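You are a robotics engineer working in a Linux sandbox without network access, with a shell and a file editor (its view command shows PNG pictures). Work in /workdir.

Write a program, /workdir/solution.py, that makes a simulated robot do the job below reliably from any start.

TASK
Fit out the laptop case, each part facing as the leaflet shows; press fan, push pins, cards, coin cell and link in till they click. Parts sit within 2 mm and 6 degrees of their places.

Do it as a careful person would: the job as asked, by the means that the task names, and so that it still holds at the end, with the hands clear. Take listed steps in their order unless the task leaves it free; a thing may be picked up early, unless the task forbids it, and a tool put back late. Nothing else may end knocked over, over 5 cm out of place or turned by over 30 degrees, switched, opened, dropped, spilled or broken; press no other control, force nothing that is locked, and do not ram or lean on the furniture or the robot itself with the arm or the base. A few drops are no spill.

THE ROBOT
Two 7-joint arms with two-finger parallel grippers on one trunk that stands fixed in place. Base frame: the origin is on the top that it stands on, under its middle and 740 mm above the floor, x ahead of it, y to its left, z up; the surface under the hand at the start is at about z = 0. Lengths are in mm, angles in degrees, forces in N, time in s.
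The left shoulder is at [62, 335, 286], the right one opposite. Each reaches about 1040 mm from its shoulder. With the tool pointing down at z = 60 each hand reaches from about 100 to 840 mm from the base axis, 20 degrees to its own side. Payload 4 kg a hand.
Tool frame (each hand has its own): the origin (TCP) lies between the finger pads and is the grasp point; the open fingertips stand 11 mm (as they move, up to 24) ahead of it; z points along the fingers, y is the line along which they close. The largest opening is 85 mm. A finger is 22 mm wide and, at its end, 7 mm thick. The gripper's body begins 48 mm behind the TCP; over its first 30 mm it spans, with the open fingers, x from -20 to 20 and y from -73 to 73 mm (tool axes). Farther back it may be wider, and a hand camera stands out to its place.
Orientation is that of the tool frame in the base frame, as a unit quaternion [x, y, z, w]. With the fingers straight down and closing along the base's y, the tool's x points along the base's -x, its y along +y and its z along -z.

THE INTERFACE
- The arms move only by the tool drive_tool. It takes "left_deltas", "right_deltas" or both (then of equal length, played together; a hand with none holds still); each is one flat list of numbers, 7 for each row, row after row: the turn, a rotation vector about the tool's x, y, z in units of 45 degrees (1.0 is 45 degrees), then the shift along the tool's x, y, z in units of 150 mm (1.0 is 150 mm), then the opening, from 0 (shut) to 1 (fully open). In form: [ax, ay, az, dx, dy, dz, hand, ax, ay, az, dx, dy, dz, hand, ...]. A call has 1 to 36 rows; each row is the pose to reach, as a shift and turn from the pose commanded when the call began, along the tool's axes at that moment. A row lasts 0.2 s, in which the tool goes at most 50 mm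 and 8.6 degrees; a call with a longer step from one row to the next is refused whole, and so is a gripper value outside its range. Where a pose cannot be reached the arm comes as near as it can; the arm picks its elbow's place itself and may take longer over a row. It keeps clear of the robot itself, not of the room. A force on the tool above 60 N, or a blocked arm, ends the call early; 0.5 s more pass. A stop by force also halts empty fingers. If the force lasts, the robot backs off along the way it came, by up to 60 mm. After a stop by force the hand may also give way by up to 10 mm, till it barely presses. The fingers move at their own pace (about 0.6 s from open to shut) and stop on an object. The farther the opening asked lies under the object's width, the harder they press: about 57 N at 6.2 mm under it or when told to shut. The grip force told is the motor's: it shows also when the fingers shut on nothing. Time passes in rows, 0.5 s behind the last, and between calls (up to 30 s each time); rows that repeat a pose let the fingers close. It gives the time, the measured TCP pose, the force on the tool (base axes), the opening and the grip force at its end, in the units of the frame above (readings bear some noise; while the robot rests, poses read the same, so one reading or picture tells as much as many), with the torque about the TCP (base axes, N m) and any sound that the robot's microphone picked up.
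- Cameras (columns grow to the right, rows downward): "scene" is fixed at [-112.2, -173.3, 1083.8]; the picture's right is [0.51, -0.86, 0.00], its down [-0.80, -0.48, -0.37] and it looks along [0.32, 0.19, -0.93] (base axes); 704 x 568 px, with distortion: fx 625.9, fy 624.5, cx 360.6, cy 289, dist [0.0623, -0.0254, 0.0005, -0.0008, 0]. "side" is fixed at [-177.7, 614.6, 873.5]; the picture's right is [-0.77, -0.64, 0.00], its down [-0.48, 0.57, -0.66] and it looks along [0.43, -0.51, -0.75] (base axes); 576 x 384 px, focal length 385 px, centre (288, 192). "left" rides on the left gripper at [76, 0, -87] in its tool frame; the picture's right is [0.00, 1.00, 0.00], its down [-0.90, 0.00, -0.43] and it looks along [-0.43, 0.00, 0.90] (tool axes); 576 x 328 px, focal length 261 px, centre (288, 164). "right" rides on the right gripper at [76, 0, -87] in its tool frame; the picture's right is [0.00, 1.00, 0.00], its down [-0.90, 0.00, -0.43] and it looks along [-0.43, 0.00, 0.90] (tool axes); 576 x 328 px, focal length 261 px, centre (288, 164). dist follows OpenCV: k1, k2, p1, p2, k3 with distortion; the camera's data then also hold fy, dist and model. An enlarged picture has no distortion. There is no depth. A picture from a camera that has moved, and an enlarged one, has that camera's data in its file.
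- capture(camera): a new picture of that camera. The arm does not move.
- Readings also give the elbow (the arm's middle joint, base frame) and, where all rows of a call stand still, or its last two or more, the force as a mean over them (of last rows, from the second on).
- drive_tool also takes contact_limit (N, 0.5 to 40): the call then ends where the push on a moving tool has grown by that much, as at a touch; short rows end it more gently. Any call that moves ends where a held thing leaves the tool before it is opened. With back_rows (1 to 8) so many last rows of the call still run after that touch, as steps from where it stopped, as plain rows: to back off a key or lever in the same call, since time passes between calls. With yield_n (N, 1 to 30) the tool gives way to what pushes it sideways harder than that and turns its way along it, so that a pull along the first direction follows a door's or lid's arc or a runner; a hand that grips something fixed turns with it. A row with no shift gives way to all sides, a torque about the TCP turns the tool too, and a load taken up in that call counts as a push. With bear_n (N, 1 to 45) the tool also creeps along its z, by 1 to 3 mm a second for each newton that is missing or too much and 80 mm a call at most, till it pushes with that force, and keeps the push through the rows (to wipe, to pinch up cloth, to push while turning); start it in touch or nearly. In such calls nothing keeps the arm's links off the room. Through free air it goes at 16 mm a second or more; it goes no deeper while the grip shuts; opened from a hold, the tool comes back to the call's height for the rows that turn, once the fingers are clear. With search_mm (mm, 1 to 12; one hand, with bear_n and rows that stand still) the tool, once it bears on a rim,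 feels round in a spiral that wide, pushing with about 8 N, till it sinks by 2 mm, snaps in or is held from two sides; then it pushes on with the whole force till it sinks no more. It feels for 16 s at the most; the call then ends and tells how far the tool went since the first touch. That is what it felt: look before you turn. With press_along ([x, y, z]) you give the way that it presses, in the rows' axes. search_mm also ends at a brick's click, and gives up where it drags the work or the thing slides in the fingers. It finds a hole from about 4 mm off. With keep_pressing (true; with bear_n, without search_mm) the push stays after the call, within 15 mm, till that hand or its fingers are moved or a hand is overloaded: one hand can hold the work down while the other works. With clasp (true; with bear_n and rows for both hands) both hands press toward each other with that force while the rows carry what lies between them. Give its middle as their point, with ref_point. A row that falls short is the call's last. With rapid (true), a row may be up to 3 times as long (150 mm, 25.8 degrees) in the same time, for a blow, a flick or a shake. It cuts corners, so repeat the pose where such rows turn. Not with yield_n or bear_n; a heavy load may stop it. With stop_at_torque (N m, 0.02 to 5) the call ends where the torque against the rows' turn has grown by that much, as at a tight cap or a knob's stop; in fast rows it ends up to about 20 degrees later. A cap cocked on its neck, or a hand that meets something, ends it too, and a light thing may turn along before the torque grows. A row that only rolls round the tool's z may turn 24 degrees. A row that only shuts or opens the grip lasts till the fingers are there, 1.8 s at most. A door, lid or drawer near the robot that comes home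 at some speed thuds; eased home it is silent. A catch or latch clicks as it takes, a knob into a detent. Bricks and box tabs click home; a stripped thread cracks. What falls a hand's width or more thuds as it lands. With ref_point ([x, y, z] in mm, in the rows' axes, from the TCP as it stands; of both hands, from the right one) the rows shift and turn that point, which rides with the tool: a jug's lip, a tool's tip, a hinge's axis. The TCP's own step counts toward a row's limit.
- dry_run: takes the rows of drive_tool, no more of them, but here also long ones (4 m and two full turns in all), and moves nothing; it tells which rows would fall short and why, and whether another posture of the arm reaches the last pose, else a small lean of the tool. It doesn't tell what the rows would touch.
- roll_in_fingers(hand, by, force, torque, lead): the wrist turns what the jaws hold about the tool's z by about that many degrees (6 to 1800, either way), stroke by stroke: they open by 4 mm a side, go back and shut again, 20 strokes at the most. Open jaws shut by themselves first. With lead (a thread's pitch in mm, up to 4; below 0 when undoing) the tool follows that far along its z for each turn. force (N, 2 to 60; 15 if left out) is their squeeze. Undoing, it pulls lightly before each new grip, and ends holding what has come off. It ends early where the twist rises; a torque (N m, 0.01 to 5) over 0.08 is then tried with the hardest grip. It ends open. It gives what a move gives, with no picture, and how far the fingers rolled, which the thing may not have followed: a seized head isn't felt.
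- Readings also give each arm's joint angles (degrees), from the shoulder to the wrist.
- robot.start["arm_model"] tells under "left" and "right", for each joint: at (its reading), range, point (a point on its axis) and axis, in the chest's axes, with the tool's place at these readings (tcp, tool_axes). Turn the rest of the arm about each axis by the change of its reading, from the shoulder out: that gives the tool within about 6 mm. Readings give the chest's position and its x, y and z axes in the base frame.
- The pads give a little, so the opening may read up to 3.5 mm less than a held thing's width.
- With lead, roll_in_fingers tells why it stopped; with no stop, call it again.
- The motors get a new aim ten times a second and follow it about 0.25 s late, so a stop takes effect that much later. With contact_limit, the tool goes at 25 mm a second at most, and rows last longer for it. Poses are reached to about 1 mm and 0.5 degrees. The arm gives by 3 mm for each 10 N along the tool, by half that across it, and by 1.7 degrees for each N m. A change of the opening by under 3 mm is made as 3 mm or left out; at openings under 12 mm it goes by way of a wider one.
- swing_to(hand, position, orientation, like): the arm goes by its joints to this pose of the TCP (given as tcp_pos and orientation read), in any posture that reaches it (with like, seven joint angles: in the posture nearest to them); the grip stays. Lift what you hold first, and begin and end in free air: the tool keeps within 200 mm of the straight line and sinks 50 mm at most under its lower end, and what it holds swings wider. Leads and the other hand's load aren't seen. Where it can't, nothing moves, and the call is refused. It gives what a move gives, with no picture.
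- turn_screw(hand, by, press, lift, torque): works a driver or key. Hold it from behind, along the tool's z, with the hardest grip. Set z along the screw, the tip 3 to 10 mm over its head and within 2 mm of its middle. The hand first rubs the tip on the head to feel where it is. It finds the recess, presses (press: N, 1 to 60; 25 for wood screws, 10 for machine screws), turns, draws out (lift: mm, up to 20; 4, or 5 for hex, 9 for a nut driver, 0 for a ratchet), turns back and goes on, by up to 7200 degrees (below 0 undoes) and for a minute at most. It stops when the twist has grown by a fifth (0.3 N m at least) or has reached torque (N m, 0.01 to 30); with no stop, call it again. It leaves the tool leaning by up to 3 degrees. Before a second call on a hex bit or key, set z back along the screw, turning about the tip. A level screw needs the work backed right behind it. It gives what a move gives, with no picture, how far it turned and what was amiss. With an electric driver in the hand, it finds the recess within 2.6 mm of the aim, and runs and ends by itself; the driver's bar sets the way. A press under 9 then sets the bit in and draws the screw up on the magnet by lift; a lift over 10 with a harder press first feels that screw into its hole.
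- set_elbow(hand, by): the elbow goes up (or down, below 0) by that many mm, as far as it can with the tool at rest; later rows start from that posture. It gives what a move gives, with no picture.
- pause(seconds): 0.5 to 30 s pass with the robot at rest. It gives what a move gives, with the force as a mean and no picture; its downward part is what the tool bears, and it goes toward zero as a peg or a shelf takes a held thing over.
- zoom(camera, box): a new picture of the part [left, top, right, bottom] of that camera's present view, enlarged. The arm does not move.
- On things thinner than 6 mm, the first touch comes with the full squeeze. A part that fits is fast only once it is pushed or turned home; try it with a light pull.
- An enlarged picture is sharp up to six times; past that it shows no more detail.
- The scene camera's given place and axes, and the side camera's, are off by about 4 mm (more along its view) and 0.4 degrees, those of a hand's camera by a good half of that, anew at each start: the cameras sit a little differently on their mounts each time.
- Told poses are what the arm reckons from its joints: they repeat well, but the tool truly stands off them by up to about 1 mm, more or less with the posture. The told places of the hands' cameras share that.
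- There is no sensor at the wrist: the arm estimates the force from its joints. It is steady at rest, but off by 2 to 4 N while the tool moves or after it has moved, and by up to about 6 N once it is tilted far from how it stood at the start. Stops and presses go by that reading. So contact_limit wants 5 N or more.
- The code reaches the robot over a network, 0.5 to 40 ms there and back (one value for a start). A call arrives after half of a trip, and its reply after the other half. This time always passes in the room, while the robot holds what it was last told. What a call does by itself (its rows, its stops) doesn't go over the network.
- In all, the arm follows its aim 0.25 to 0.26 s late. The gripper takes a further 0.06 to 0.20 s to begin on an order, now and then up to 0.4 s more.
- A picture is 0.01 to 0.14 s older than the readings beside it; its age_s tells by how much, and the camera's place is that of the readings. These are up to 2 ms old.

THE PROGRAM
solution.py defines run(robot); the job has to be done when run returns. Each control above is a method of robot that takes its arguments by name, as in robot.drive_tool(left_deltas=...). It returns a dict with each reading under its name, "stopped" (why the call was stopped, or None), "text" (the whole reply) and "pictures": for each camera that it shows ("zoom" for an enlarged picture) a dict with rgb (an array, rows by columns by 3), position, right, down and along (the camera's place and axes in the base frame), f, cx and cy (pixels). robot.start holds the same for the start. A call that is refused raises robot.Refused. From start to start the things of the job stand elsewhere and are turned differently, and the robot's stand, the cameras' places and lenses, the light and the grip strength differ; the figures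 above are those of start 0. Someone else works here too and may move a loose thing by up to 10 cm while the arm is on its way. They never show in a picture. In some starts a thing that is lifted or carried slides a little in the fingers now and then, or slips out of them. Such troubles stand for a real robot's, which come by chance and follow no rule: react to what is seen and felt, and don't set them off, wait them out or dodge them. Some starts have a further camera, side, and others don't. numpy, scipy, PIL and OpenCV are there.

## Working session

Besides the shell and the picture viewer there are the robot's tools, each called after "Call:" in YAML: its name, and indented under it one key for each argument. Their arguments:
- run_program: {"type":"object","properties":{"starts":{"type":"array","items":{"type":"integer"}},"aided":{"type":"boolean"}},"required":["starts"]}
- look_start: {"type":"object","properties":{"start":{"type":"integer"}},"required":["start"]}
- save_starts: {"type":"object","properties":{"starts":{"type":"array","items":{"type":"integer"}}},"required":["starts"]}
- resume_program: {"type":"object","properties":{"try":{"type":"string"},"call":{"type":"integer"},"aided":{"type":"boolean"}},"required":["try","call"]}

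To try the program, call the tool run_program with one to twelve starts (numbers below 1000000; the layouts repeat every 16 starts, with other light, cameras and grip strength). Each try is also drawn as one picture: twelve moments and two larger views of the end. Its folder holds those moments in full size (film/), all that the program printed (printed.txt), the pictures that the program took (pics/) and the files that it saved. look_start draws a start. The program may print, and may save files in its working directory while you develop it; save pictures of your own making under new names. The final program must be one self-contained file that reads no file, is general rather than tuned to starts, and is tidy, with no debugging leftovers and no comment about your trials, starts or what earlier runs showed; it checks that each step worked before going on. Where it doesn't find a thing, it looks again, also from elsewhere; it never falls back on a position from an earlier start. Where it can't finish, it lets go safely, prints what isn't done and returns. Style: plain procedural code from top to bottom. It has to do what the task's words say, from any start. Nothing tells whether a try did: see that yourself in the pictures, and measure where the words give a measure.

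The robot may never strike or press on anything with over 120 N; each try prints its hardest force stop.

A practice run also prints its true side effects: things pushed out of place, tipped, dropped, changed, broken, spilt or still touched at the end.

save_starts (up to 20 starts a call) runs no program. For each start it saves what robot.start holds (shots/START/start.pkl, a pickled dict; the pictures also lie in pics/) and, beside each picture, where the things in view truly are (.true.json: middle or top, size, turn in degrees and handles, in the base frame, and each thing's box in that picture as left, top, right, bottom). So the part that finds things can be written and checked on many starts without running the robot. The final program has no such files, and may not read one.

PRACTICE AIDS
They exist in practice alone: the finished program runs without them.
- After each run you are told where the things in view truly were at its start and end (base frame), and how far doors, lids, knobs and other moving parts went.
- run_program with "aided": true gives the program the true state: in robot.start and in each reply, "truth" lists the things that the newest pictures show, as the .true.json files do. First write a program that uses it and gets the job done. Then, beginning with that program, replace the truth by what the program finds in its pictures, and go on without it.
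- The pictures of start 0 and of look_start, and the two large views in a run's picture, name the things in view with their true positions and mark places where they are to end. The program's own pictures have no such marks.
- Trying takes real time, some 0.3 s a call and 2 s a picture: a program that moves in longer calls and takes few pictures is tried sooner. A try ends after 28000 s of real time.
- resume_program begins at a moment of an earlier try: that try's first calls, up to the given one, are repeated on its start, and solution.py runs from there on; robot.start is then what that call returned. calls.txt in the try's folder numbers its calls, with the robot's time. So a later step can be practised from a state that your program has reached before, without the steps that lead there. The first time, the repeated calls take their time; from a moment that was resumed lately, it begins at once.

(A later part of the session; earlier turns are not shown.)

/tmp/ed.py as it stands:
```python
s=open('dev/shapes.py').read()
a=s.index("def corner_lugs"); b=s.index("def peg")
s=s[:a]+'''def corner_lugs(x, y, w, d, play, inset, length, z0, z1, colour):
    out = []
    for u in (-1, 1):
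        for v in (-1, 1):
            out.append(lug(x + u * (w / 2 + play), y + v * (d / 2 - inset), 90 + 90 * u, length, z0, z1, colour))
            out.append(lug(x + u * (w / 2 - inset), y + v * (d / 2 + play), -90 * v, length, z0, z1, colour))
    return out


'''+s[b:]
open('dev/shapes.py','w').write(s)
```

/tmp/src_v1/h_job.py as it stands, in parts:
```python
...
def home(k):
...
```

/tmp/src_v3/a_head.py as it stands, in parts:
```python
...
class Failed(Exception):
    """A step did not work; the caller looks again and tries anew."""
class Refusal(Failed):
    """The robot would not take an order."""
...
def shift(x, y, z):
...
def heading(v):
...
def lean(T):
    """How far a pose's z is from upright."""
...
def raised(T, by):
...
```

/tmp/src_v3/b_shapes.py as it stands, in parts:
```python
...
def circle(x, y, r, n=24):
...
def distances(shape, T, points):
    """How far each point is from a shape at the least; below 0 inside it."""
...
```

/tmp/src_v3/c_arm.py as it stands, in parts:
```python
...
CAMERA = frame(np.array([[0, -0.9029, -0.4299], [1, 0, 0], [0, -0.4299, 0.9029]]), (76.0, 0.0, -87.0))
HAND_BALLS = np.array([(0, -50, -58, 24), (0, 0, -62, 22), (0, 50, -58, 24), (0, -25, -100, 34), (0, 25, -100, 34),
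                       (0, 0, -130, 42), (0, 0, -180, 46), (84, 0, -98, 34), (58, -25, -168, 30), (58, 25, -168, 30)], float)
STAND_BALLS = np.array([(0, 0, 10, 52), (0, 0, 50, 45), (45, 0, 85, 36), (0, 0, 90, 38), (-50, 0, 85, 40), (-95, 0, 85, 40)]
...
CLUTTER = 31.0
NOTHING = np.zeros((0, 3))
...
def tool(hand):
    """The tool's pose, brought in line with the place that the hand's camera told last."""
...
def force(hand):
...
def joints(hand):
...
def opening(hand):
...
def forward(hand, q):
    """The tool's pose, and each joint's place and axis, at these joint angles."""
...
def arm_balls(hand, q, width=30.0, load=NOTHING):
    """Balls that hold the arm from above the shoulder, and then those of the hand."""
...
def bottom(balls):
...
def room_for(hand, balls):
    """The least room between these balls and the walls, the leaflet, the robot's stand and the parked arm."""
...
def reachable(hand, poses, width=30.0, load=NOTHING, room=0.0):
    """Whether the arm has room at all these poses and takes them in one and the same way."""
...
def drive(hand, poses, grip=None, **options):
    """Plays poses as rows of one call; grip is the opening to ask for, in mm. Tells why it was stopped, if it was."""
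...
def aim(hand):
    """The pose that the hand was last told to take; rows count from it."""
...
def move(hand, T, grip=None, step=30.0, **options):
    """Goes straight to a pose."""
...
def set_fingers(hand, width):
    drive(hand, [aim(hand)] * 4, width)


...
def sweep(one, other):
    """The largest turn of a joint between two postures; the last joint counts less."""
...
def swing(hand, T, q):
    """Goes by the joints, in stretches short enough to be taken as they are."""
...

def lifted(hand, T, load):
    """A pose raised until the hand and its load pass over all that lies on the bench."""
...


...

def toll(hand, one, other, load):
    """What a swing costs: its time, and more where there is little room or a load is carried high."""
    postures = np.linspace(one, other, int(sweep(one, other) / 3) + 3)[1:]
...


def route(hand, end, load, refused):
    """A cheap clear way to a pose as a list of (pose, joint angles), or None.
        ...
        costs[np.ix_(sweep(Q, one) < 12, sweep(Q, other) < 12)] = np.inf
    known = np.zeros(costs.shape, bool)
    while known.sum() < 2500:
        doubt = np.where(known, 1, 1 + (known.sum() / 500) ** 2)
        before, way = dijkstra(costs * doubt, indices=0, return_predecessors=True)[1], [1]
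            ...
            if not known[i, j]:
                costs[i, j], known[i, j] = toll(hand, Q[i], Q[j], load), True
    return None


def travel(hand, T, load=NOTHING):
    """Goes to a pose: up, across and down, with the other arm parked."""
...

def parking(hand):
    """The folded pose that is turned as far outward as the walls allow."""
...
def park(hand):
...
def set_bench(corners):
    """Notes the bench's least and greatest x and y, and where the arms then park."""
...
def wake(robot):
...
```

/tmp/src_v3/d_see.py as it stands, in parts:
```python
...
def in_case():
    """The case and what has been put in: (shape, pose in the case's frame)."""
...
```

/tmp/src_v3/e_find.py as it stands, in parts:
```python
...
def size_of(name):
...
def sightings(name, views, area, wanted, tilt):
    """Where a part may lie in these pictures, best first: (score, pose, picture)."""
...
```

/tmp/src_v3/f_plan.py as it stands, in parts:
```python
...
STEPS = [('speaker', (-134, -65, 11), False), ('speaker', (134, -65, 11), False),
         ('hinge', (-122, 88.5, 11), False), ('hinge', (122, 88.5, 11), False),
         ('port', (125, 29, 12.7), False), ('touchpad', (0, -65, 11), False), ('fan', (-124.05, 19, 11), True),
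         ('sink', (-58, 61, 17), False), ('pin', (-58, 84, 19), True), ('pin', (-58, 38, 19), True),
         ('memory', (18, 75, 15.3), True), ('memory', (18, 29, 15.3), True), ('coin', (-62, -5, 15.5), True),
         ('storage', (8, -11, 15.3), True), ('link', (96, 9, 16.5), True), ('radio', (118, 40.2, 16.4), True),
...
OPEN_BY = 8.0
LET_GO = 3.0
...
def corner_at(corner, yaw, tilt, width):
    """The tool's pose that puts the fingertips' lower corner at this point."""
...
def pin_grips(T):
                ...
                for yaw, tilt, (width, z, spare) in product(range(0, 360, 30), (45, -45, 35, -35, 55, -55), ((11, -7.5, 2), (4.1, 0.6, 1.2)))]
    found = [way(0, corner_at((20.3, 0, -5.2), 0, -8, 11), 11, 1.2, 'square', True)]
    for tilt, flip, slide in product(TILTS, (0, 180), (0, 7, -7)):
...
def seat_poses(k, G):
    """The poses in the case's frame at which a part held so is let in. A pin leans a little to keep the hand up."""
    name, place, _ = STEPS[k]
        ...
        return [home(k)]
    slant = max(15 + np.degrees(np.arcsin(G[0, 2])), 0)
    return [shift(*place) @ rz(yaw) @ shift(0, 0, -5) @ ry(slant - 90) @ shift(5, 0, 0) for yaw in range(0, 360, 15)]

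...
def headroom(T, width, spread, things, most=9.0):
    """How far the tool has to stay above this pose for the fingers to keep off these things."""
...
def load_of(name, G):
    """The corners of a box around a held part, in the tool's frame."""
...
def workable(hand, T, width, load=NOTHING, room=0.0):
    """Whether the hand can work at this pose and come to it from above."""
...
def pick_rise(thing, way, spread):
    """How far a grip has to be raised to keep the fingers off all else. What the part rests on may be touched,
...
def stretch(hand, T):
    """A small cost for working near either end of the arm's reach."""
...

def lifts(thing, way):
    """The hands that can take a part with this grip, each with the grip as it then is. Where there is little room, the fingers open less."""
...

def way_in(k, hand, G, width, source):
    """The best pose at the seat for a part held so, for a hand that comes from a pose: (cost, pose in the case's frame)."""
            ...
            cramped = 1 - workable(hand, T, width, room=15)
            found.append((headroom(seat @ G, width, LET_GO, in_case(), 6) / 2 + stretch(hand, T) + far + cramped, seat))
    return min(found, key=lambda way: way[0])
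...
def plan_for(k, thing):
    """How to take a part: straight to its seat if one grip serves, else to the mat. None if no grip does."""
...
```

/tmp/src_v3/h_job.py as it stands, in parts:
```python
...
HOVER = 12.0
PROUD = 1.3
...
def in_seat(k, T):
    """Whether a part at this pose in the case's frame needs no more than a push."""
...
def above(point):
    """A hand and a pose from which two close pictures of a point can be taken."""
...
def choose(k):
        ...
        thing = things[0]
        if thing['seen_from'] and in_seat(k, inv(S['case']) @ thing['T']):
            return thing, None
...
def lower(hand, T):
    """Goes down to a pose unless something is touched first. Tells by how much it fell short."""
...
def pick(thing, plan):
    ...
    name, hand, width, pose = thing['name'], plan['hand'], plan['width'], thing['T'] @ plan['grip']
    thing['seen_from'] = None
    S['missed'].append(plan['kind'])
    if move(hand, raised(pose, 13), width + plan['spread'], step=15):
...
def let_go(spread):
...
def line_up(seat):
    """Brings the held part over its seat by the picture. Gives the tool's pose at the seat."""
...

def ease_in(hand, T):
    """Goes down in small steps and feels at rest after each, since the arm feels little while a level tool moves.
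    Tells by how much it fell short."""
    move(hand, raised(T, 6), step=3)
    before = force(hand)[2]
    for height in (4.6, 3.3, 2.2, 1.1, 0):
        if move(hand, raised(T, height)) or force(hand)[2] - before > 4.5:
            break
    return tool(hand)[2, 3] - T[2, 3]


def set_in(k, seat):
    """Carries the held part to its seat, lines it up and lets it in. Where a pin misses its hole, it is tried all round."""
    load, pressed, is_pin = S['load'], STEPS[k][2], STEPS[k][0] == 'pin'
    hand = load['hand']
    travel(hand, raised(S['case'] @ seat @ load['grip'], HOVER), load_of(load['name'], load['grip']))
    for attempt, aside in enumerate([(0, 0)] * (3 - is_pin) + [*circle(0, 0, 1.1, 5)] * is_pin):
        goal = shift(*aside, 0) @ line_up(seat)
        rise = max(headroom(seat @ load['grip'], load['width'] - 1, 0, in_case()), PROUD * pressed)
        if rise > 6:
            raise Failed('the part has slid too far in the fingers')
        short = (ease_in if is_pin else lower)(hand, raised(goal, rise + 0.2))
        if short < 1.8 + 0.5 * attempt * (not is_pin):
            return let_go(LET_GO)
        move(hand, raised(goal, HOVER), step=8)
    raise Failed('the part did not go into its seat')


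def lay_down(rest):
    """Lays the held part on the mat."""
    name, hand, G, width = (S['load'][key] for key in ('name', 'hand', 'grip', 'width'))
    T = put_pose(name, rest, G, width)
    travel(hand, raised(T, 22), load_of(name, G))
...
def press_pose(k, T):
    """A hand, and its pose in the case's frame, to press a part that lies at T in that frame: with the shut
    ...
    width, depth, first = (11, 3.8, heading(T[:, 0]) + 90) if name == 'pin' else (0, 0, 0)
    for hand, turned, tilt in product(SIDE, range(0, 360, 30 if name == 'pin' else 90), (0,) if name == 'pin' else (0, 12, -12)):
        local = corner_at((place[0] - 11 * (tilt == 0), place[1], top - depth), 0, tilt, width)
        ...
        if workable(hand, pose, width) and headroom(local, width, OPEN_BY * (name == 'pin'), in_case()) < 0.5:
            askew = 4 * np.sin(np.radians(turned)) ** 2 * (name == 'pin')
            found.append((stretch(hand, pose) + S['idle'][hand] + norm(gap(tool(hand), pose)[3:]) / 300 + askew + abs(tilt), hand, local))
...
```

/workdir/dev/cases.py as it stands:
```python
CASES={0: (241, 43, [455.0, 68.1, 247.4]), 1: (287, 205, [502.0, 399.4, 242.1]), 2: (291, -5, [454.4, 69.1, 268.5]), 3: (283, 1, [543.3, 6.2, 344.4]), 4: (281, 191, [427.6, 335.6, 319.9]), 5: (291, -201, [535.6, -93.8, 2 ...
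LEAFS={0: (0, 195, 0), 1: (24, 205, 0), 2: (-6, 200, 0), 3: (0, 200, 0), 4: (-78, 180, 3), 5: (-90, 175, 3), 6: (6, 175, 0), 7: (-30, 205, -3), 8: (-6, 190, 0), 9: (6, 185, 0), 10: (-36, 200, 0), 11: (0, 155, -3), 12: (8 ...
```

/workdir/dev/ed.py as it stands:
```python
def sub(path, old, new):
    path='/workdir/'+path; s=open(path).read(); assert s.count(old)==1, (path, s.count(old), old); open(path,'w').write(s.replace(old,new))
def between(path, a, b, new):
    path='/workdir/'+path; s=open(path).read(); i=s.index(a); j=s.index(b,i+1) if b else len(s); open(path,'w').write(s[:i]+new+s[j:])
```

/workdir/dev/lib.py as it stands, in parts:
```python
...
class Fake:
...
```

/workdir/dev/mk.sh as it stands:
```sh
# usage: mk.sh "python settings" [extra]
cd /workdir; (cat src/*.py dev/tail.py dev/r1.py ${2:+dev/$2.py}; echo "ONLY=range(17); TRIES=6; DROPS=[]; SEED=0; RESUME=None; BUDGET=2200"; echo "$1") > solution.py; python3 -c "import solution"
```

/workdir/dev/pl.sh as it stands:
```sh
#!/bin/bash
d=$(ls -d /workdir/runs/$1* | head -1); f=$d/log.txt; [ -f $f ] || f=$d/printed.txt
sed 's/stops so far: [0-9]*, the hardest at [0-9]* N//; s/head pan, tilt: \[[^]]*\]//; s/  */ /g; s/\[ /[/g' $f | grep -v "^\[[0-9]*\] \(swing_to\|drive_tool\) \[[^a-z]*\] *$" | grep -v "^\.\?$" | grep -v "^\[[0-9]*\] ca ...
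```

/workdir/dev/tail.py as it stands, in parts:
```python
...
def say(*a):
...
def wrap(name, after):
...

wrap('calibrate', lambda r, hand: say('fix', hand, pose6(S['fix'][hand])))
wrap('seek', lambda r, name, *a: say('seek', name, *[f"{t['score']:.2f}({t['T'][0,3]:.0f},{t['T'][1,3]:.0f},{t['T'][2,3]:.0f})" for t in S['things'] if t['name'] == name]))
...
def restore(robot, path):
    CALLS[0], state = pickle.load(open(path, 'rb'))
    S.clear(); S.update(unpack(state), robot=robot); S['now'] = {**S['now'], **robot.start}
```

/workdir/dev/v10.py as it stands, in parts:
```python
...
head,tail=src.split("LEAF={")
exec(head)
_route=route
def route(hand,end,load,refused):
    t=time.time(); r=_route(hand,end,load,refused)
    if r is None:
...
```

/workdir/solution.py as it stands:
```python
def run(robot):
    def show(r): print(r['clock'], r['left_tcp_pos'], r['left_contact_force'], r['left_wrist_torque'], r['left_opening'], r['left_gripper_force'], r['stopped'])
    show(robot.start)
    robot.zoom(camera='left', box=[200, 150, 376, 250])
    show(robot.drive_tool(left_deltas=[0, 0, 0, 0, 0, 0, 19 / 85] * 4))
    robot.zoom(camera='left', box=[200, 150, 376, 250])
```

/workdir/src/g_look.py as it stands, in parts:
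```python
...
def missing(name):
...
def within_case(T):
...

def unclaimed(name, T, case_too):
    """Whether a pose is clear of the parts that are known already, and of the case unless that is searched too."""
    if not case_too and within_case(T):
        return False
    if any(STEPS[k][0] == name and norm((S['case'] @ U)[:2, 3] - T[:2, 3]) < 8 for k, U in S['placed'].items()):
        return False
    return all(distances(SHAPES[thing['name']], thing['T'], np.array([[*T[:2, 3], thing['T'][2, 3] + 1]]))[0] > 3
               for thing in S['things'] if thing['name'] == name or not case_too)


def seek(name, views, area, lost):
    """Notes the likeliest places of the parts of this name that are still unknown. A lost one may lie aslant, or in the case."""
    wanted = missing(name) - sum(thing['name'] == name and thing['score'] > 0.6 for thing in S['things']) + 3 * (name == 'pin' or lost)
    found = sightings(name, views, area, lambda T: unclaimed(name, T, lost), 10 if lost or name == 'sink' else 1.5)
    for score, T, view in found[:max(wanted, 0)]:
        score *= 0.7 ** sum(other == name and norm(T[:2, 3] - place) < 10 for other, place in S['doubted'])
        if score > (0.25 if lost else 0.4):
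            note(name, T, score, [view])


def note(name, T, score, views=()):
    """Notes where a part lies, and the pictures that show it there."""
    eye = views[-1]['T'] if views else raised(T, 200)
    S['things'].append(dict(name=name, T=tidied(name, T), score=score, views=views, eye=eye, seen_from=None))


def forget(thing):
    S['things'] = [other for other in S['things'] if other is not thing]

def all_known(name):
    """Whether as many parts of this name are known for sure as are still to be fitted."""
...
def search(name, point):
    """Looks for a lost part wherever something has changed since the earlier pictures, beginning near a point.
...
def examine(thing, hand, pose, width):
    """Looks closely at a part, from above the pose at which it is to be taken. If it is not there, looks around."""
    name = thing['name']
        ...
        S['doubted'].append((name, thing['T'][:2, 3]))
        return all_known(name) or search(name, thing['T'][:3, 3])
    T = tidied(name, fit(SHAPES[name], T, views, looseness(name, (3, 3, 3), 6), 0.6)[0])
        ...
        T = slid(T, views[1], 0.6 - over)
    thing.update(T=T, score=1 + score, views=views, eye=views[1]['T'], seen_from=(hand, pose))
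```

View /tmp/a.png

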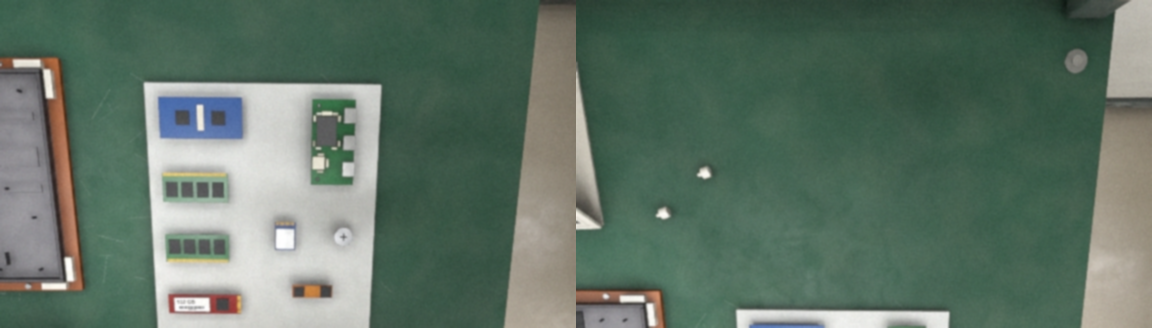

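```bash
cd /workdir; python3 - <<'P'
exec(open('/workdir/dev/ed.py').read())
# arm
sub('src/c_arm.py','''HAND_BALLS = np.array([(0, -50, -58, 24), (0, 0, -62, 22), (0, 50, -58, 24), (0, -25, -100, 34), (0, 25, -100, 34),
                       (0, 0, -130, 42), (0, 0, -180, 46), (84, 0, -98, 34), (58, -25, -168, 30), (58, 25, -168, 30)], float)''',
'''HAND_BALLS = np.array([(0, -50, -58, 24), (0, 0, -62, 22), (0, 50, -58, 24), (0, -25, -100, 34), (0, 25, -100, 34), (-20, 0, -110, 35),
                       (0, 0, -130, 42), (0, 0, -180, 46), (84, 0, -98, 34), (58, -25, -168, 30), (58, 25, -168, 30)], float)''')
sub('src/c_arm.py','''    drive(hand, [aim(hand)] * 4, width)
''','''    """Opens or shuts the fingers; a stop by force halts them, so they are then told once more."""
    if drive(hand, [aim(hand)] * 4, width):
        drive(hand, [aim(hand)] * 4, width)
''')
sub('src/c_arm.py','''def lifted(hand, T, load):''','''def glide(hand, q):
    """Follows the way of a swing row by row, for where the robot finds no way of its own."""
    poses = [forward(hand, like)[0] for like in np.linspace(joints(hand), q, int(sweep(joints(hand), q)) + 2)[1:]]
    for k in range(0, len(poses), 24):
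        if drive(hand, poses[k:k + 24]) or norm(gap(tool(hand), aim(hand))) > 8:
            raise Failed('stopped on the way')


def lifted(hand, T, load):''')
between('src/c_arm.py','def toll(','def route(','''def toll(hand, one, other, load, pinched=0.0):
    """What a swing costs: its time, and more where there is little room or a load is carried high.
    pinched is the lack of room that is put up with, since the arm has it already."""
    postures = np.linspace(one, other, int(sweep(one, other) / 3) + 3)[1:]
    room, highs = 25, []
    for q in np.r_[postures[len(postures) // 2:], postures[:len(postures) // 2]]:
        balls = arm_balls(hand, q, opening(hand), load)
        room = min(room, room_for(hand, balls))
        if room < -pinched or bottom(balls) < CLUTTER:
            return np.inf
        highs.append(bottom(balls[-len(load):]) - CLUTTER if len(load) else 0)
    return (1.5 + sweep(one, other) / 25) * (1 + np.mean(highs) / 20) + (25 - room) / 5


''')
sub('src/c_arm.py','''    known = np.zeros(costs.shape, bool)
''','''    known = np.zeros(costs.shape, bool)
    pinched = max(1 - room_for(hand, arm_balls(hand, Q[0], opening(hand), load)), 0)
''')
sub('src/c_arm.py','toll(hand, Q[i], Q[j], load), True','toll(hand, Q[i], Q[j], load, pinched * (i == 0)), True')
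between('src/c_arm.py','def travel(','def parking(','''def cross(hand, end, load):
    """Takes the arm over the bench to a pose. Tells whether there was a way."""
    refused = []
    while len(refused) < 4:
        way = route(hand, end, load, refused)
        if way is None:
            break
        try:
            for pose, q in way:
                swing(hand, pose, q)
                if sweep(joints(hand), q) > 8 and pose is not way[-1][0]:
                    raise Refusal('the arm took another posture')
            return True
        except Refusal:
            refused.append((joints(hand), q))
    way = route(hand, end, load, []) if refused else None
    for _, q in way or []:
        glide(hand, q)
    return way is not None


def travel(hand, T, load=NOTHING):
    """Goes to a pose: up, across and down, with the other arm parked. A pose that it cannot come to is barred."""
    if not S['idle'][OTHER[hand]]:
        park(OTHER[hand])
    S['idle'][hand] = False
    start = lifted(hand, aim(hand), load)
    if start[2, 3] > aim(hand)[2, 3] + 1 and move(hand, start, step=12):
        raise Failed('stopped on the way up')
    S['barred'].append((hand, T))
    if not cross(hand, lifted(hand, T, load), load):
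        raise Failed('there is no clear way')
    if norm(gap(aim(hand), T)) > 1 and move(hand, T, step=12):
        raise Failed('stopped on the way down')
    if norm(gap(tool(hand), T)) > 6:
        raise Failed('the arm fell short')
    S['barred'].pop()


''')
# plan
sub('src/f_plan.py',"corner_at((20.3, 0, -5.2), 0, -8, 11)","corner_at((20.3, 0, -5.2), 0, -10, 11)")
sub('src/f_plan.py','''A pin leans a little to keep the hand up."""''','''A pin leans a little to keep the hand's body off the case."""''')
sub('src/f_plan.py',"max(15 + np.degrees","max(21 + np.degrees")
sub('src/f_plan.py',"shift(0, 0, -5) @ ry(slant - 90) @ shift(5, 0, 0)","shift(0, 0, -4.5) @ ry(slant - 90) @ shift(4.5, 0, 0)")
between('src/f_plan.py','def lifts(','def way_in(','''def looked_from(thing, hand, pose):
    """Whether the last close look at a part was taken by this hand, from above about this pose."""
    if not thing['looks'] or thing['looks'][-1][0] != hand:
        return False
    d = gap(thing['looks'][-1][1], pose)
    return norm(d[:3]) < 32 and norm(d[3:]) < 25


def lifts(thing, way):
    """The hands that can take a part with this grip, each with the grip as it then is. Where there is little room,
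    the fingers open less. A grip that needs one more look costs the more, the more looks there have been."""
    pose = thing['T'] @ way['grip']
    costs = {hand: way['cost'] + stretch(hand, pose) + min(len(thing['looks']), 3) * (not looked_from(thing, hand, pose))
             for hand in SIDE if workable(hand, pose, way['width'] + OPEN_BY)}
    for spread in (OPEN_BY, LET_GO + 0.5) if costs else ():
        rise = pick_rise(thing, way, spread)
        if rise < np.inf:
            return [dict(way, hand=hand, rise=rise, spread=spread, grip=inv(thing['T']) @ raised(pose, rise),
                         cost=cost + rise + (OPEN_BY - spread) / 2) for hand, cost in costs.items()]
    return []


''')
sub('src/f_plan.py','''            found.append((headroom(seat @ G, width, LET_GO, in_case(), 6) / 2 + stretch(hand, T) + far + cramped, seat))''',
'''            rise = headroom(seat @ G, width, LET_GO, in_case(), 6)
            found.append((rise / 2 + max(rise - 3, 0) + stretch(hand, T) + far + cramped, seat))''')
# look
sub('src/g_look.py',"views=views, eye=eye, seen_from=None))","views=views, eye=eye, looks=[]))")
sub('src/g_look.py',"eye=views[1]['T'], seen_from=(hand, pose))","eye=views[1]['T'], looks=thing['looks'] + [(hand, pose)])")
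sub('src/g_look.py','''        return all_known(name) or search(name, thing['T'][:3, 3])''','''        if thing['score'] > 0.7 and not all_known(name):
            search(name, thing['T'][:3, 3])
        return''')
sub('src/g_look.py','''If it is not there, looks around."""''','''If one that was plain to see is gone, looks around."""''')
between('src/g_look.py','def unclaimed(','def note(','''def unclaimed(name, T, case_too):
    """Whether a pose is on the bench and clear of the parts that are known already, and of the case unless that is searched too."""
    if (np.abs(T[:2, 3] - S['bench'].mean(0)) > np.ptp(S['bench'], axis=0) / 2 - 10).any() or (within_case(T) and not case_too):
        return False
    if any(STEPS[k][0] == name and norm((S['case'] @ U)[:2, 3] - T[:2, 3]) < 8 for k, U in S['placed'].items()):
        return False
    return all(distances(SHAPES[thing['name']], thing['T'], np.array([[*T[:2, 3], thing['T'][2, 3] + 1]]))[0] > 3
               for thing in S['things'] if thing['name'] == name or (thing['score'] > 0.6 and not case_too))


def seek(name, views, area, lost):
    """Notes the likeliest places of the parts of this name that are still unknown, and a few more where the part is
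    small or was lost. A lost one may lie aslant, or in the case."""
    wanted = missing(name) - sum(thing['name'] == name and thing['score'] > 0.6 for thing in S['things'])
    found = sightings(name, views, area, lambda T: unclaimed(name, T, lost), 10 if lost or name == 'sink' else 1.5)
    for score, T, view in found[:max(wanted + 3 * (lost or size_of(name) < 25), 0)]:
        score *= 0.7 ** sum(other == name and norm(T[:2, 3] - place) < 10 for other, place in S['doubted'])
        if score > (0.25 if lost else 0.4):
            note(name, T, score, [view])


''')
# job
between('src/h_job.py',"        if thing['seen_from'] and in_seat","        else:\n            forget(thing)",'''        if thing['looks'] and in_seat(k, inv(S['case']) @ thing['T']):
            return thing, None
        plan = plan_for(k, thing)
        if plan:
            hand, pose = plan['hand'], thing['T'] @ plan['grip']
            if looked_from(thing, hand, pose) and reachable(hand, (aim(hand), pose), plan['width']):
                return thing, plan
            examine(thing, hand, pose, plan['width'])
        elif not thing['looks'] and above(thing['T'][:3, 3]):
            examine(thing, *above(thing['T'][:3, 3]), 40)
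''')
sub('src/h_job.py',"    thing['seen_from'] = None\n","    thing['looks'] = []\n")
between('src/h_job.py','def ease_in(','def lay_down(','''def ease_in(hand, T):
    """Goes down in small steps and feels at rest after each, since the arm feels little while a level tool moves.
    Tells by how much it fell short."""
    move(hand, raised(T, 6), step=3)
    before = force(hand)[2]
    for height in (4.4, 3.2, 2.1, 1, 0):
        if move(hand, raised(T, height)) or force(hand)[2] - before > 5:
            break
    return tool(hand)[2, 3] - T[2, 3]


def set_in(k, seat):
    """Carries the held part to its seat, lines it up and lets it in. Where a pin misses its hole, it is tried all round."""
    load, pressed, is_pin = S['load'], STEPS[k][2], STEPS[k][0] == 'pin'
    hand = load['hand']
    travel(hand, raised(S['case'] @ seat @ load['grip'], HOVER), load_of(load['name'], load['grip']))
    for attempt, aside in enumerate([(0, 0), *circle(0, 0, 1.2, 6)] if is_pin else [(0, 0)] * 3):
        goal = shift(*aside, 0) @ line_up(seat)
        rise = max(headroom(seat @ load['grip'], load['width'] - 1, 0, in_case()), PROUD * pressed)
        if rise > 6:
            raise Failed('the part has slid too far in the fingers')
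        if is_pin:
            deep_enough = ease_in(hand, raised(goal, PROUD + 0.2)) < 2.7
        else:
            deep_enough = lower(hand, raised(goal, rise + 0.2)) < 1.8 + 0.5 * attempt
        if deep_enough:
            return let_go(LET_GO)
        move(hand, raised(goal, HOVER), step=8)
    raise Failed('the part did not go into its seat')


''')
P
grep -n "seen_from" src/*.py dev/*.py | head; cat dev/v10.py
```

```text
import sys
src=open('/workdir/dev/v9.py').read()
head,tail=src.split("LEAF={")
exec(head)
_route=route
def route(hand,end,load,refused):
    t=time.time(); r=_route(hand,end,load,refused)
    if r is None:
        q0,q1=joints(hand),posture(hand,end)
        print('  NOWAY',hand,'from',tool(hand)[:3,3].round(),q0.round(),'room',round(room_for(hand,arm_balls(hand,q0,opening(hand),load))),'bot',round(bottom(arm_balls(hand,q0,opening(hand),load))),'to',end[:3,3].round(),None if q1 is None else (q1.round(),round(room_for(hand,arm_balls(hand,q1,opening(hand),load))),round(bottom(arm_balls(hand,q1,opening(hand),load)))),'open',round(opening(hand)),len(load),f'{time.time()-t:.1f}s')
        pickle.dump((hand,end,load,{k:v for k,v in S.items() if k!='robot'}),open(f'/tmp/noway_{k}_{len(FAILS)}.pkl','wb')); FAILS.append(1)
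    return r
FAILS=[]
exec("LEAF={"+tail)
```

```bash
cd /workdir; python3 - <<'P'
exec(open('/workdir/dev/ed.py').read())
between('src/c_arm.py','def glide(','def lifted(','''def glide(hand, q):
    """Follows the way of a swing row by row, for where the robot finds no way of its own. Tells whether the arm kept up."""
    poses = [forward(hand, like)[0] for like in np.linspace(joints(hand), q, int(sweep(joints(hand), q)) + 2)[1:]]
    for k in range(0, len(poses), 24):
        rows = poses[k:k + 24]
        if drive(hand, rows):
            raise Failed('stopped on the way')
        if norm(gap(tool(hand), rows[-1])) > 8:
            return False
    return True


''')
sub('src/c_arm.py','''    for _, q in way or []:
        glide(hand, q)
    return way is not None
''','''    return way is not None and all(glide(hand, q) for _, q in way)
''')
between('src/c_arm.py',"    S['barred'].append((hand, T))\n    if not cross",'def parking(','''    there = cross(hand, lifted(hand, T, load), load)
    if there and norm(gap(aim(hand), T)) > 1 and move(hand, T, step=12):
        raise Failed('stopped on the way down')
    if not there or norm(gap(tool(hand), T)) > 6:
        S['barred'].append((hand, T))
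        raise Failed('there is no clear way')


''')
sub('dev/r1.py',"S['now'] = {**S['now'], **robot.start}\n","S['now'] = {**S['now'], **robot.start}\n    for t in S['things']: t.setdefault('looks', [])\n")
sub('dev/tail.py',"wrap('calibrate',","wrap('glide', lambda r, hand, q: say('GLIDE', hand, r, joints(hand), q))\nwrap('calibrate',")
P
cat dev/v9.py
```

```text
exec(open('/workdir/dev/lib.py').read())
def free_spots(radius,source):
    x,y=np.meshgrid(np.arange(*S['bench'][:,0],24),np.arange(*S['bench'][:,1],24)); P=np.stack([x,y,0*x],-1).reshape(-1,3); c=S['case'][:3,3]; d=np.abs(P-c)
    ok=~((d[:,0]<120+radius)&(d[:,1]<174+radius))&~((d[:,0]<190+radius)&(d[:,1]<520+radius)&(d[:,1]>220-radius))&~((P[:,0]>c[0]+175-radius)&(d[:,1]<240+radius))
    ok&=(P[:,:2]>S['bench'][0]+radius).all(1)&(P[:,:2]<S['bench'][1]-radius).all(1)
    for b in ((0,0),(55,330),(55,-330)): ok&=norm(P[:,:2]-b,axis=1)>60+radius
    P=P[ok]; return P[np.argsort(detour(P,source))]
TR=dict(load=None,high=0,n=0,sweep=0)
def act(name,**a):
    if name=='swing_to':
        TR['n']+=1; TR['sweep']+=sweep(joints(a['hand']),np.array(a['like']))
        if TR['load'] is not None:
            for q in np.linspace(joints(a['hand']),a['like'],10): TR['high']=max(TR['high'],bottom(arm_balls(a['hand'],q,30,TR['load'])[-len(TR['load']):]))
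    return fake_act(name,**a)
def look(*a): return None
def zoom(*a): return {}
def carry(hand,T,load):
    TR.update(load=load,high=0); n=TR['n']; travel(hand,T,load); TR['load']=None; return f"^{TR['high']:.0f}/{TR['n']-n}"
LEAF={0:175,10:192}
for k in map(int,sys.argv[1].split(',')):
    wake(Fake(k)); cx,cy=CASES[k][:2]; cx={0:236,2:283,10:233,13:285}.get(k,cx); cy={0:51,13:-201,4:199}.get(k,cy)
    S['case']=shift(cx,cy,0)@rz(-90); set_bench([(cx-390,cy-650),(cx+410,cy+650)]); S['leaflet']=S['case']@shift(*LEAFS[k][:2],0)@rz(LEAFS[k][2])
    for h in SIDE: swing(h,parking(h),posture(h,parking(h)))
    set_bench(S['bench']); TR.update(n=0,sweep=0)
    for n,T in layout(k): note(n,T,1)
    out=[]; t0=time.time(); survey()
    for i,(n,place,_) in enumerate(STEPS):
      try:
        overview(*vantage(S['case'][:3,3],370,thrift=1000))
        for _ in range(3):
            c=[t for t in S['things'] if t['name']==n]
            if not c: break
            O=[(plan_for(i,t),t) for t in c]; O.sort(key=lambda o:o[0]['cost'] if o[0] else 99); o,t=O[0]; forget(t)
            if not o: out.append(f"{n.upper()}({t['T'][0,3]:.0f},{t['T'][1,3]:.0f})"); break
            h=o['hand']; pose=t['T']@o['grip']; two_views(h,pose,apply(t['T'],SHAPES[n]['points']),o['width']); move(h,raised(pose,16),o['width'])
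            load=load_of(n,o['grip']); s=f"{n[:3]}:{h[0]}{180-lean(pose):.0f}"
            if 'seat' in o:
                s+=carry(h,raised(S['case']@o['seat']@o['grip'],HOVER),load); 
                if TR['high']>55 or n=='pin' or len(sys.argv)>2: out.append(s)
                h,local=press_pose(i,o['seat']); two_views(h,S['case']@local,apply(S['case']@home(i),SHAPES[n]['points']),30); break
            s+=carry(h,raised(put_pose(n,o['rest'],o['grip'],o['width']),22),load); out.append(s+f">({o['rest'][0,3]:.0f},{o['rest'][1,3]:.0f})"); note(n,o['rest'],1)
      except Failed as e: out.append(f'!!{n}:{e}'); TR['load']=None
      S['placed'][i]=home(i)
    print(k,*out,f"| swings {TR['n']} sweep {TR['sweep']:.0f} cpu {time.time()-t0:.0f}s",flush=True)Traceback (most recent call last):
  File "<stdin>", line 29, in <module>
  File "<string>", line 2, in sub
AssertionError: ('/workdir/dev/r1.py', 0, "S['now'] = {**S['now'], **robot.start}\n")
```

```bash
cd /workdir; grep -n "robot.start}" dev/*.py; wc -l dev/r1.py dev/tail.py dev/r2.py; python3 - <<'P'
exec(open('/workdir/dev/ed.py').read())
import subprocess
for f in ('dev/tail.py','dev/r1.py'):
    s=open(f).read()
    if "**robot.start}" in s: sub(f,"S['now'] = {**S['now'], **robot.start}","S['now'] = {**S['now'], **robot.start}\n    for t in S['things']: t.setdefault('looks', [])")
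    if "wrap('calibrate'," in s: sub(f,"wrap('calibrate',","wrap('glide', lambda r, hand, q: say('GLIDE', hand, r, joints(hand), q))\nwrap('calibrate',")
P
grep -n "looks\|GLIDE" dev/r1.py dev/tail.py | cut -c1-120; (python3 dev/v10.py 0,1,2,3,4,5,6,7 > /tmp/v10a.txt 2>&1 &  python3 dev/v10.py 8,9,10,11,12,13,14,15 > /tmp/v10b.txt 2>&1; wait); cat /tmp/v10a.txt /tmp/v10b.txt | cut -c1-260
```

```text
dev/tail.py:116:    S.clear(); S.update(unpack(state), robot=robot); S['now'] = {**S['now'], **robot.start}
   33 dev/r1.py
  116 dev/tail.py
   23 dev/r2.py
  172 total
dev/tail.py:73:wrap('glide', lambda r, hand, q: say('GLIDE', hand, r, joints(hand), q))
dev/tail.py:118:    for t in S['things']: t.setdefault('looks', [])
0 hin:r8^35/3>(38,169) pin:r0^35/2>(60,145) pin:r10^50/4 pin:r18^35/1>(470,-237) pin:r10^50/3 | swings 179 sweep 6484 cpu 41s
1 pin:r10^50/4 pin:r10^50/5 | swings 169 sweep 6024 cpu 24s
2 pin:r10^52/3 pin:l8^35/3>(107,-103) pin:l10^50/3 | swings 184 sweep 6651 cpu 33s
3 pin:l10^50/3 pin:r10^50/8 | swings 181 sweep 6336 cpu 27s
4 hin:l30^35/4>(83,197) pin:r10^50/3 pin:l10^50/5 | swings 190 sweep 6868 cpu 34s
5 pin:r10^52/3 pin:r0^35/2>(526,-490) pin:r10^50/3 | swings 147 sweep 5096 cpu 29s
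6 hin:r15^35/3>(91,153) hin:l30^35/2>(91,153) pin:r10^50/4 pin:r15^35/3>(113,129) pin:r10^50/3 | swings 184 sweep 6267 cpu 50s
7 hin:l30^35/2>(79,201) pin:l10^50/3 pin:r10^50/8 | swings 172 sweep 5909 cpu 38s
8 pin:r10^50/4 pin:r10^50/3 | swings 142 sweep 5083 cpu 26s
9 pin:r10^50/4 pin:r22^35/2>(119,143) pin:r10^50/3 | swings 163 sweep 5896 cpu 32s
10 !!speaker:no hand reaches the part to press it pin:l0^35/2>(468,-90) pin:r10^50/4 pin:l35^50/4>(57,151) pin:r10^50/3 | swings 198 sweep 7136 cpu 48s
11 hin:l30^35/2>(483,359) pin:l10^50/4 pin:l15^35/4>(457,-289) pin:r10^80/7 | swings 200 sweep 6979 cpu 41s
12 pin:l10^50/3 pin:r0^35/1>(116,96) pin:r10^50/3 | swings 157 sweep 5445 cpu 30s
13 hin:l0^35/2>(87,-131) pin:r10^52/4 pin:r10^53/3 | swings 177 sweep 6358 cpu 33s
14 pin:r10^50/3 pin:l8^35/1>(515,-87) pin:r10^50/4 | swings 185 sweep 6585 cpu 31s
15 pin:r10^51/3 pin:r10^37/3 | swings 155 sweep 5270 cpu 34s
```

```bash
cd /workdir; python3 - <<'P'
exec(open('/workdir/dev/ed.py').read())
sub('src/h_job.py',"range(0, 360, 30 if name == 'pin' else 90), (0,) if name == 'pin' else (0, 12, -12)):","range(0, 360, 30 if name == 'pin' else 45), (0,) if name == 'pin' else (0, 12, -12, 24, -24)):")
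sub('src/h_job.py',"askew = 4 * np.sin(np.radians(turned)) ** 2 * (name == 'pin')","askew = 4 * np.sin(np.radians(turned * (1 if name == 'pin' else 2))) ** 2")
P
cat > /tmp/pp.py <<'P'
exec(open('/workdir/dev/lib.py').read())
for k in range(16):
    wake(Fake(k)); cx,cy=CASES[k][:2]; cx={0:236,2:283,10:233,13:285}.get(k,cx); cy={0:51,13:-201,4:199}.get(k,cy); out=[]
    for dx in (0,-12):
      S['case']=shift(cx+dx,cy,0)@rz(-90); set_bench([(cx-390,cy-650),(cx+410,cy+650)]); S['leaflet']=S['case']@shift(*LEAFS[k][:2],0)@rz(LEAFS[k][2]); S['placed']={}
      for i,(n,_,_) in enumerate(STEPS):
        try:
            h,l=press_pose(i,home(i)); t=180-lean(l)
            if t>1 or (n!='pin' and round(heading(l[:,1]))%90): out.append(f'{dx}:{n}:{h[0]}{t:.0f}/{heading(l[:,1]):.0f}')
        except Failed: out.append(f'{dx}:!!{n}')
        S['placed'][i]=home(i)
    print(k,*out,flush=True)
P
time python3 /tmp/pp.py
```

```text
0
1
2
3
4
5
6
7
8
9
10 0:speaker:r24/-0 -12:speaker:r24/-0
11
12
13
14
15
real	1m41.965s
user	3m21.819s
sys	0m0.086s
```

```bash
cd /workdir; bash dev/mk.sh "ONLY=[8,9]; TRIES=2; BUDGET=1100; RESUME='021_start18/state_8'"; tail -2 solution.py; grep -c "def restore" solution.py
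```

```text
ONLY=range(17); TRIES=6; DROPS=[]; SEED=0; RESUME=None; BUDGET=2200
ONLY=[8,9]; TRIES=2; BUDGET=1100; RESUME='021_start18/state_8'
1
```

Call:
resume_program:
  try: "021_start18"
  call: 342
  aided: true

```text
start 18: the program ran to its end; ended at 830 s after 128 calls; force stops 0; side effects: none; picture: runs/026_start18/film.png
truly, at the start (base frame, mm): blue touchpad board middle [462.0, -292.0, 15.0], turned -90.0 degrees; long battery pack middle [484.0, 363.0, 16.0], turned -89.0 degrees; laptop speaker middle [286.0, 452.0, 18.0], turned -89.0 degrees; lid hinge middle [316.0, 302.0, 18.0], turned -89.0 degrees; laptop speaker middle [287.0, 396.0, 18.0], turned -89.0 degrees; lid hinge middle [262.0, 302.0, 18.0], turned -89.0 degrees; copper heat sink middle [390.0, 467.0, 12.0], turned -85.0 degrees; green port board middle [439.0, -426.0, 17.0], turned -90.0 degrees; cooling fan middle [397.0, 286.0, 18.0], turned -89.0 degrees; push pin middle [553.0, -472.0, 6.0], turned 79.0 degrees; push pin middle [39.0, -162.0, 6.0], turned -133.0 degrees; green memory module middle [393.0, -284.0, 15.0], turned -90.0 degrees; green memory module middle [329.0, -284.0, 15.0], turned 90.0 degrees; red storage card middle [267.0, -290.0, 15.0], turned -90.0 degrees; coin cell middle [343.0, -440.0, 15.0], turned -90.0 degrees; radio card middle [343.0, -378.0, 15.0], turned -90.0 degrees
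truly, at the end (base frame, mm): blue touchpad board middle [220.0, 0.0, 13.0], turned -90.0 degrees; long battery pack middle [484.0, 363.0, 16.0], turned -89.0 degrees; laptop speaker middle [220.0, -135.0, 16.0], turned -90.0 degrees; lid hinge middle [377.0, 121.0, 16.0], turned -90.0 degrees; laptop speaker middle [220.0, 134.0, 16.0], turned -90.0 degrees; lid hinge middle [377.0, -123.0, 16.0], turned -90.0 degrees; copper heat sink middle [345.0, 95.0, 17.0], turned -90.0 degrees; green port board middle [314.0, -126.0, 17.0], turned -90.0 degrees; cooling fan middle [304.0, 124.0, 16.0], turned -90.0 degrees; push pin middle [369.0, 58.0, 21.0], turned 164.0 degrees; push pin middle [323.0, 58.0, 21.0], turned -147.0 degrees; green memory module middle [393.0, -284.0, 15.0], turned -90.0 degrees; green memory module middle [329.0, -284.0, 15.0], turned 90.0 degrees; red storage card middle [267.0, -290.0, 15.0], turned -90.0 degrees; coin cell middle [343.0, -440.0, 15.0], turned -90.0 degrees; radio card middle [343.0, -378.0, 15.0], turned -90.0 degrees
not sure: part 11, the memory, sits in its place, but no click was heard
not sure: part 12, the memory, sits in its place, but no click was heard
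not sure: part 13, the coin, sits in its place, but no click was heard
not sure: part 14, the storage, sits in its place, but no click was heard
not sure: part 15, the link, sits in its place, but no click was heard
not sure: part 16, the radio, sits in its place, but no click was heard
all parts are in
```

```bash
cd /workdir; bash dev/pl.sh 026 170 | grep -v refused; bash dev/mk.sh "TRIES=3; BUDGET=2100"
```

```text
[587] ====== 8 pin
[615] locate 2 pin 0.94 [551.5 -469. 5.8] yaw -101 lean 0.9 moved 2 TRUE(553,-472,6 yaw 79 tilt 90 z[0, 11])
[615] PLAN right tilt 10 cost 1.76 square rise 0.0 spread 8.0 
[619] lower short -0.41 lat [-0.1 0.87] F [0.2, 0.0, -0.3] False
[622] picked 10.9 26.8
[633] inhand 3 pin [-0.03 0.08 -0.01 0. -0.84 -0.22] [0.8]
[640] EASE short 1.34 [-0.44 -0.05] [2. 2.4 4.1]
[658] CHECK 7 [0.22 2.57 2.75] [0.93 0.78] TRUE(368,57,22 yaw 164 tilt 0 z[15, 29])
[664] lower short -0.4 lat [-0.28 -0.4 ] F [1.2, 0.0, 0.1] False
[669] drive_tool [366.7 56.4 48.68] [0.1, -2.6, 11.5] heard: snap
[675] press right True [0 -1 6]@[0.1 -0.2 1.8] [-1 -2 10]@[0.2 -0.2 1.7] [0 -3 12]@[-0.1 -0.5 0.8]SNAP
[675] ====== 9 pin
[710] locate 9 pin 0.98 [37.7 -162.4 7. ] yaw 47 lean 0.3 moved 1 TRUE(39,-162,6 yaw -133 tilt 90 z[0, 11])
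[730] locate 11 pin 0.83 [37.1 -161.7 6.5] yaw 47 lean 0.8 moved 1 TRUE(39,-162,6 yaw -133 tilt 90 z[0, 11])
[730] PLAN left tilt 10 cost 1.52 square rise 0.0 spread 8.0 
[734] lower short 0.02 lat [0.45 0.21] F [0.4, 0.5, 0.2] False
[737] picked 10.5 30.2
[745] inhand 12 pin [0.27 0.08 -0.05 0.01 -0.6 0.07] [0.91]
[752] EASE short 1.69 [-1.03 -0.49] [-2.7 0.7 2.7]
[769] CHECK 16 [0.36 1.75 0.59] [0.97 0.85] TRUE(322,58,22 yaw -146 tilt 0 z[15, 29])
[774] lower short -0.07 lat [0.08 0.03] F [0.5, 0.4, 0.6] False
[780] drive_tool [320.81 59.14 47.74] [-2.0, 3.4, 13.4] heard: snap
[786] press left True [0 1 5]@[0.3 0. 1.1] [0 2 10]@[0.1 -0.1 0.9] [-2 3 13]@[0.1 0.2 -0.3]SNAP
[818] astray [10, 11, 12, 13, 16]
```

```bash
cd /workdir; ls; wc -l src/*.py; cat dev/mk.sh; cat dev/q.sh; cat dev/pl.sh; ls runs 2>/dev/null | tail -20
```

```text
dev
pics
runs
shots
solution.py
src
start0
   96 src/a_head.py
  202 src/b_shapes.py
  344 src/c_arm.py
  131 src/d_see.py
  181 src/e_find.py
  271 src/f_plan.py
  219 src/g_look.py
  302 src/h_job.py
   77 src/i_run.py
 1823 total
# usage: mk.sh "python settings" [extra]
cd /workdir; (cat src/*.py dev/tail.py dev/r1.py ${2:+dev/$2.py}; echo "ONLY=range(17); TRIES=6; DROPS=[]; SEED=0; RESUME=None; BUDGET=2200"; echo "$1") > solution.py; python3 -c "import solution"
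#!/bin/bash
# short log: only what is unusual
for d in /workdir/runs/$1*; do n=$(basename $d); echo "== $n $(tail -1 $d/log.txt | cut -c1-60)"
python3 - $d/log.txt <<'P'
import re,sys
step=''
for l in open(sys.argv[1]):
    l=re.sub(r' +',' ',re.sub(r'stops so far: \d+, the hardest at \d+ N','',l.strip())).replace('[ ','[')
    if '======' in l: step=l; continue
    show=any(w in l for w in ('failed','GAVE','Error','File','EASE','changes','DROP','stage','seated','thud','force')) and 'act FAILED' not in l
    m=re.search(r'lower short (\S+)',l); show|=bool(m) and float(m[1])>1.8
    m=re.search(r'locate \d+ \w+ (\S+)',l); show|=bool(m) and float(m[1])<0.62
    m=re.search(r'CHECK \d+ (None|\[(\S+) (\S+) (\S+?) ?\])',l); show|=bool(m) and (m[1]=='None' or float(m[2])>1.2 or float(m[3])>2.6 or float(m[4])>3.3)
    show|=' press ' in l and 'True' not in l or 'astray' in l and '[]' not in l
    m=re.search(r'rise (\S+)',l); show|=bool(m) and float(m[1])>1
    if show:
        if step: print(step); step=''
        print('  ',l[:170])
P
done
#!/bin/bash
d=$(ls -d /workdir/runs/$1* | head -1); f=$d/log.txt; [ -f $f ] || f=$d/printed.txt
sed 's/stops so far: [0-9]*, the hardest at [0-9]* N//; s/head pan, tilt: \[[^]]*\]//; s/  */ /g; s/\[ /[/g' $f | grep -v "^\[[0-9]*\] \(swing_to\|drive_tool\) \[[^a-z]*\] *$" | grep -v "^\.\?$" | grep -v "^\[[0-9]*\] case \[[^a-z]*$" | grep -v STATE | cut -c1-${2:-190}
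015_start3
016_start3
017_start0
017_start10
018_start10
019_start0
019_start10
019_start4
020_start0
021_start17
021_start18
021_start19
021_start21
021_start22
021_start23
022_start18
023_start18
024_start23
025_start23
026_start18
```

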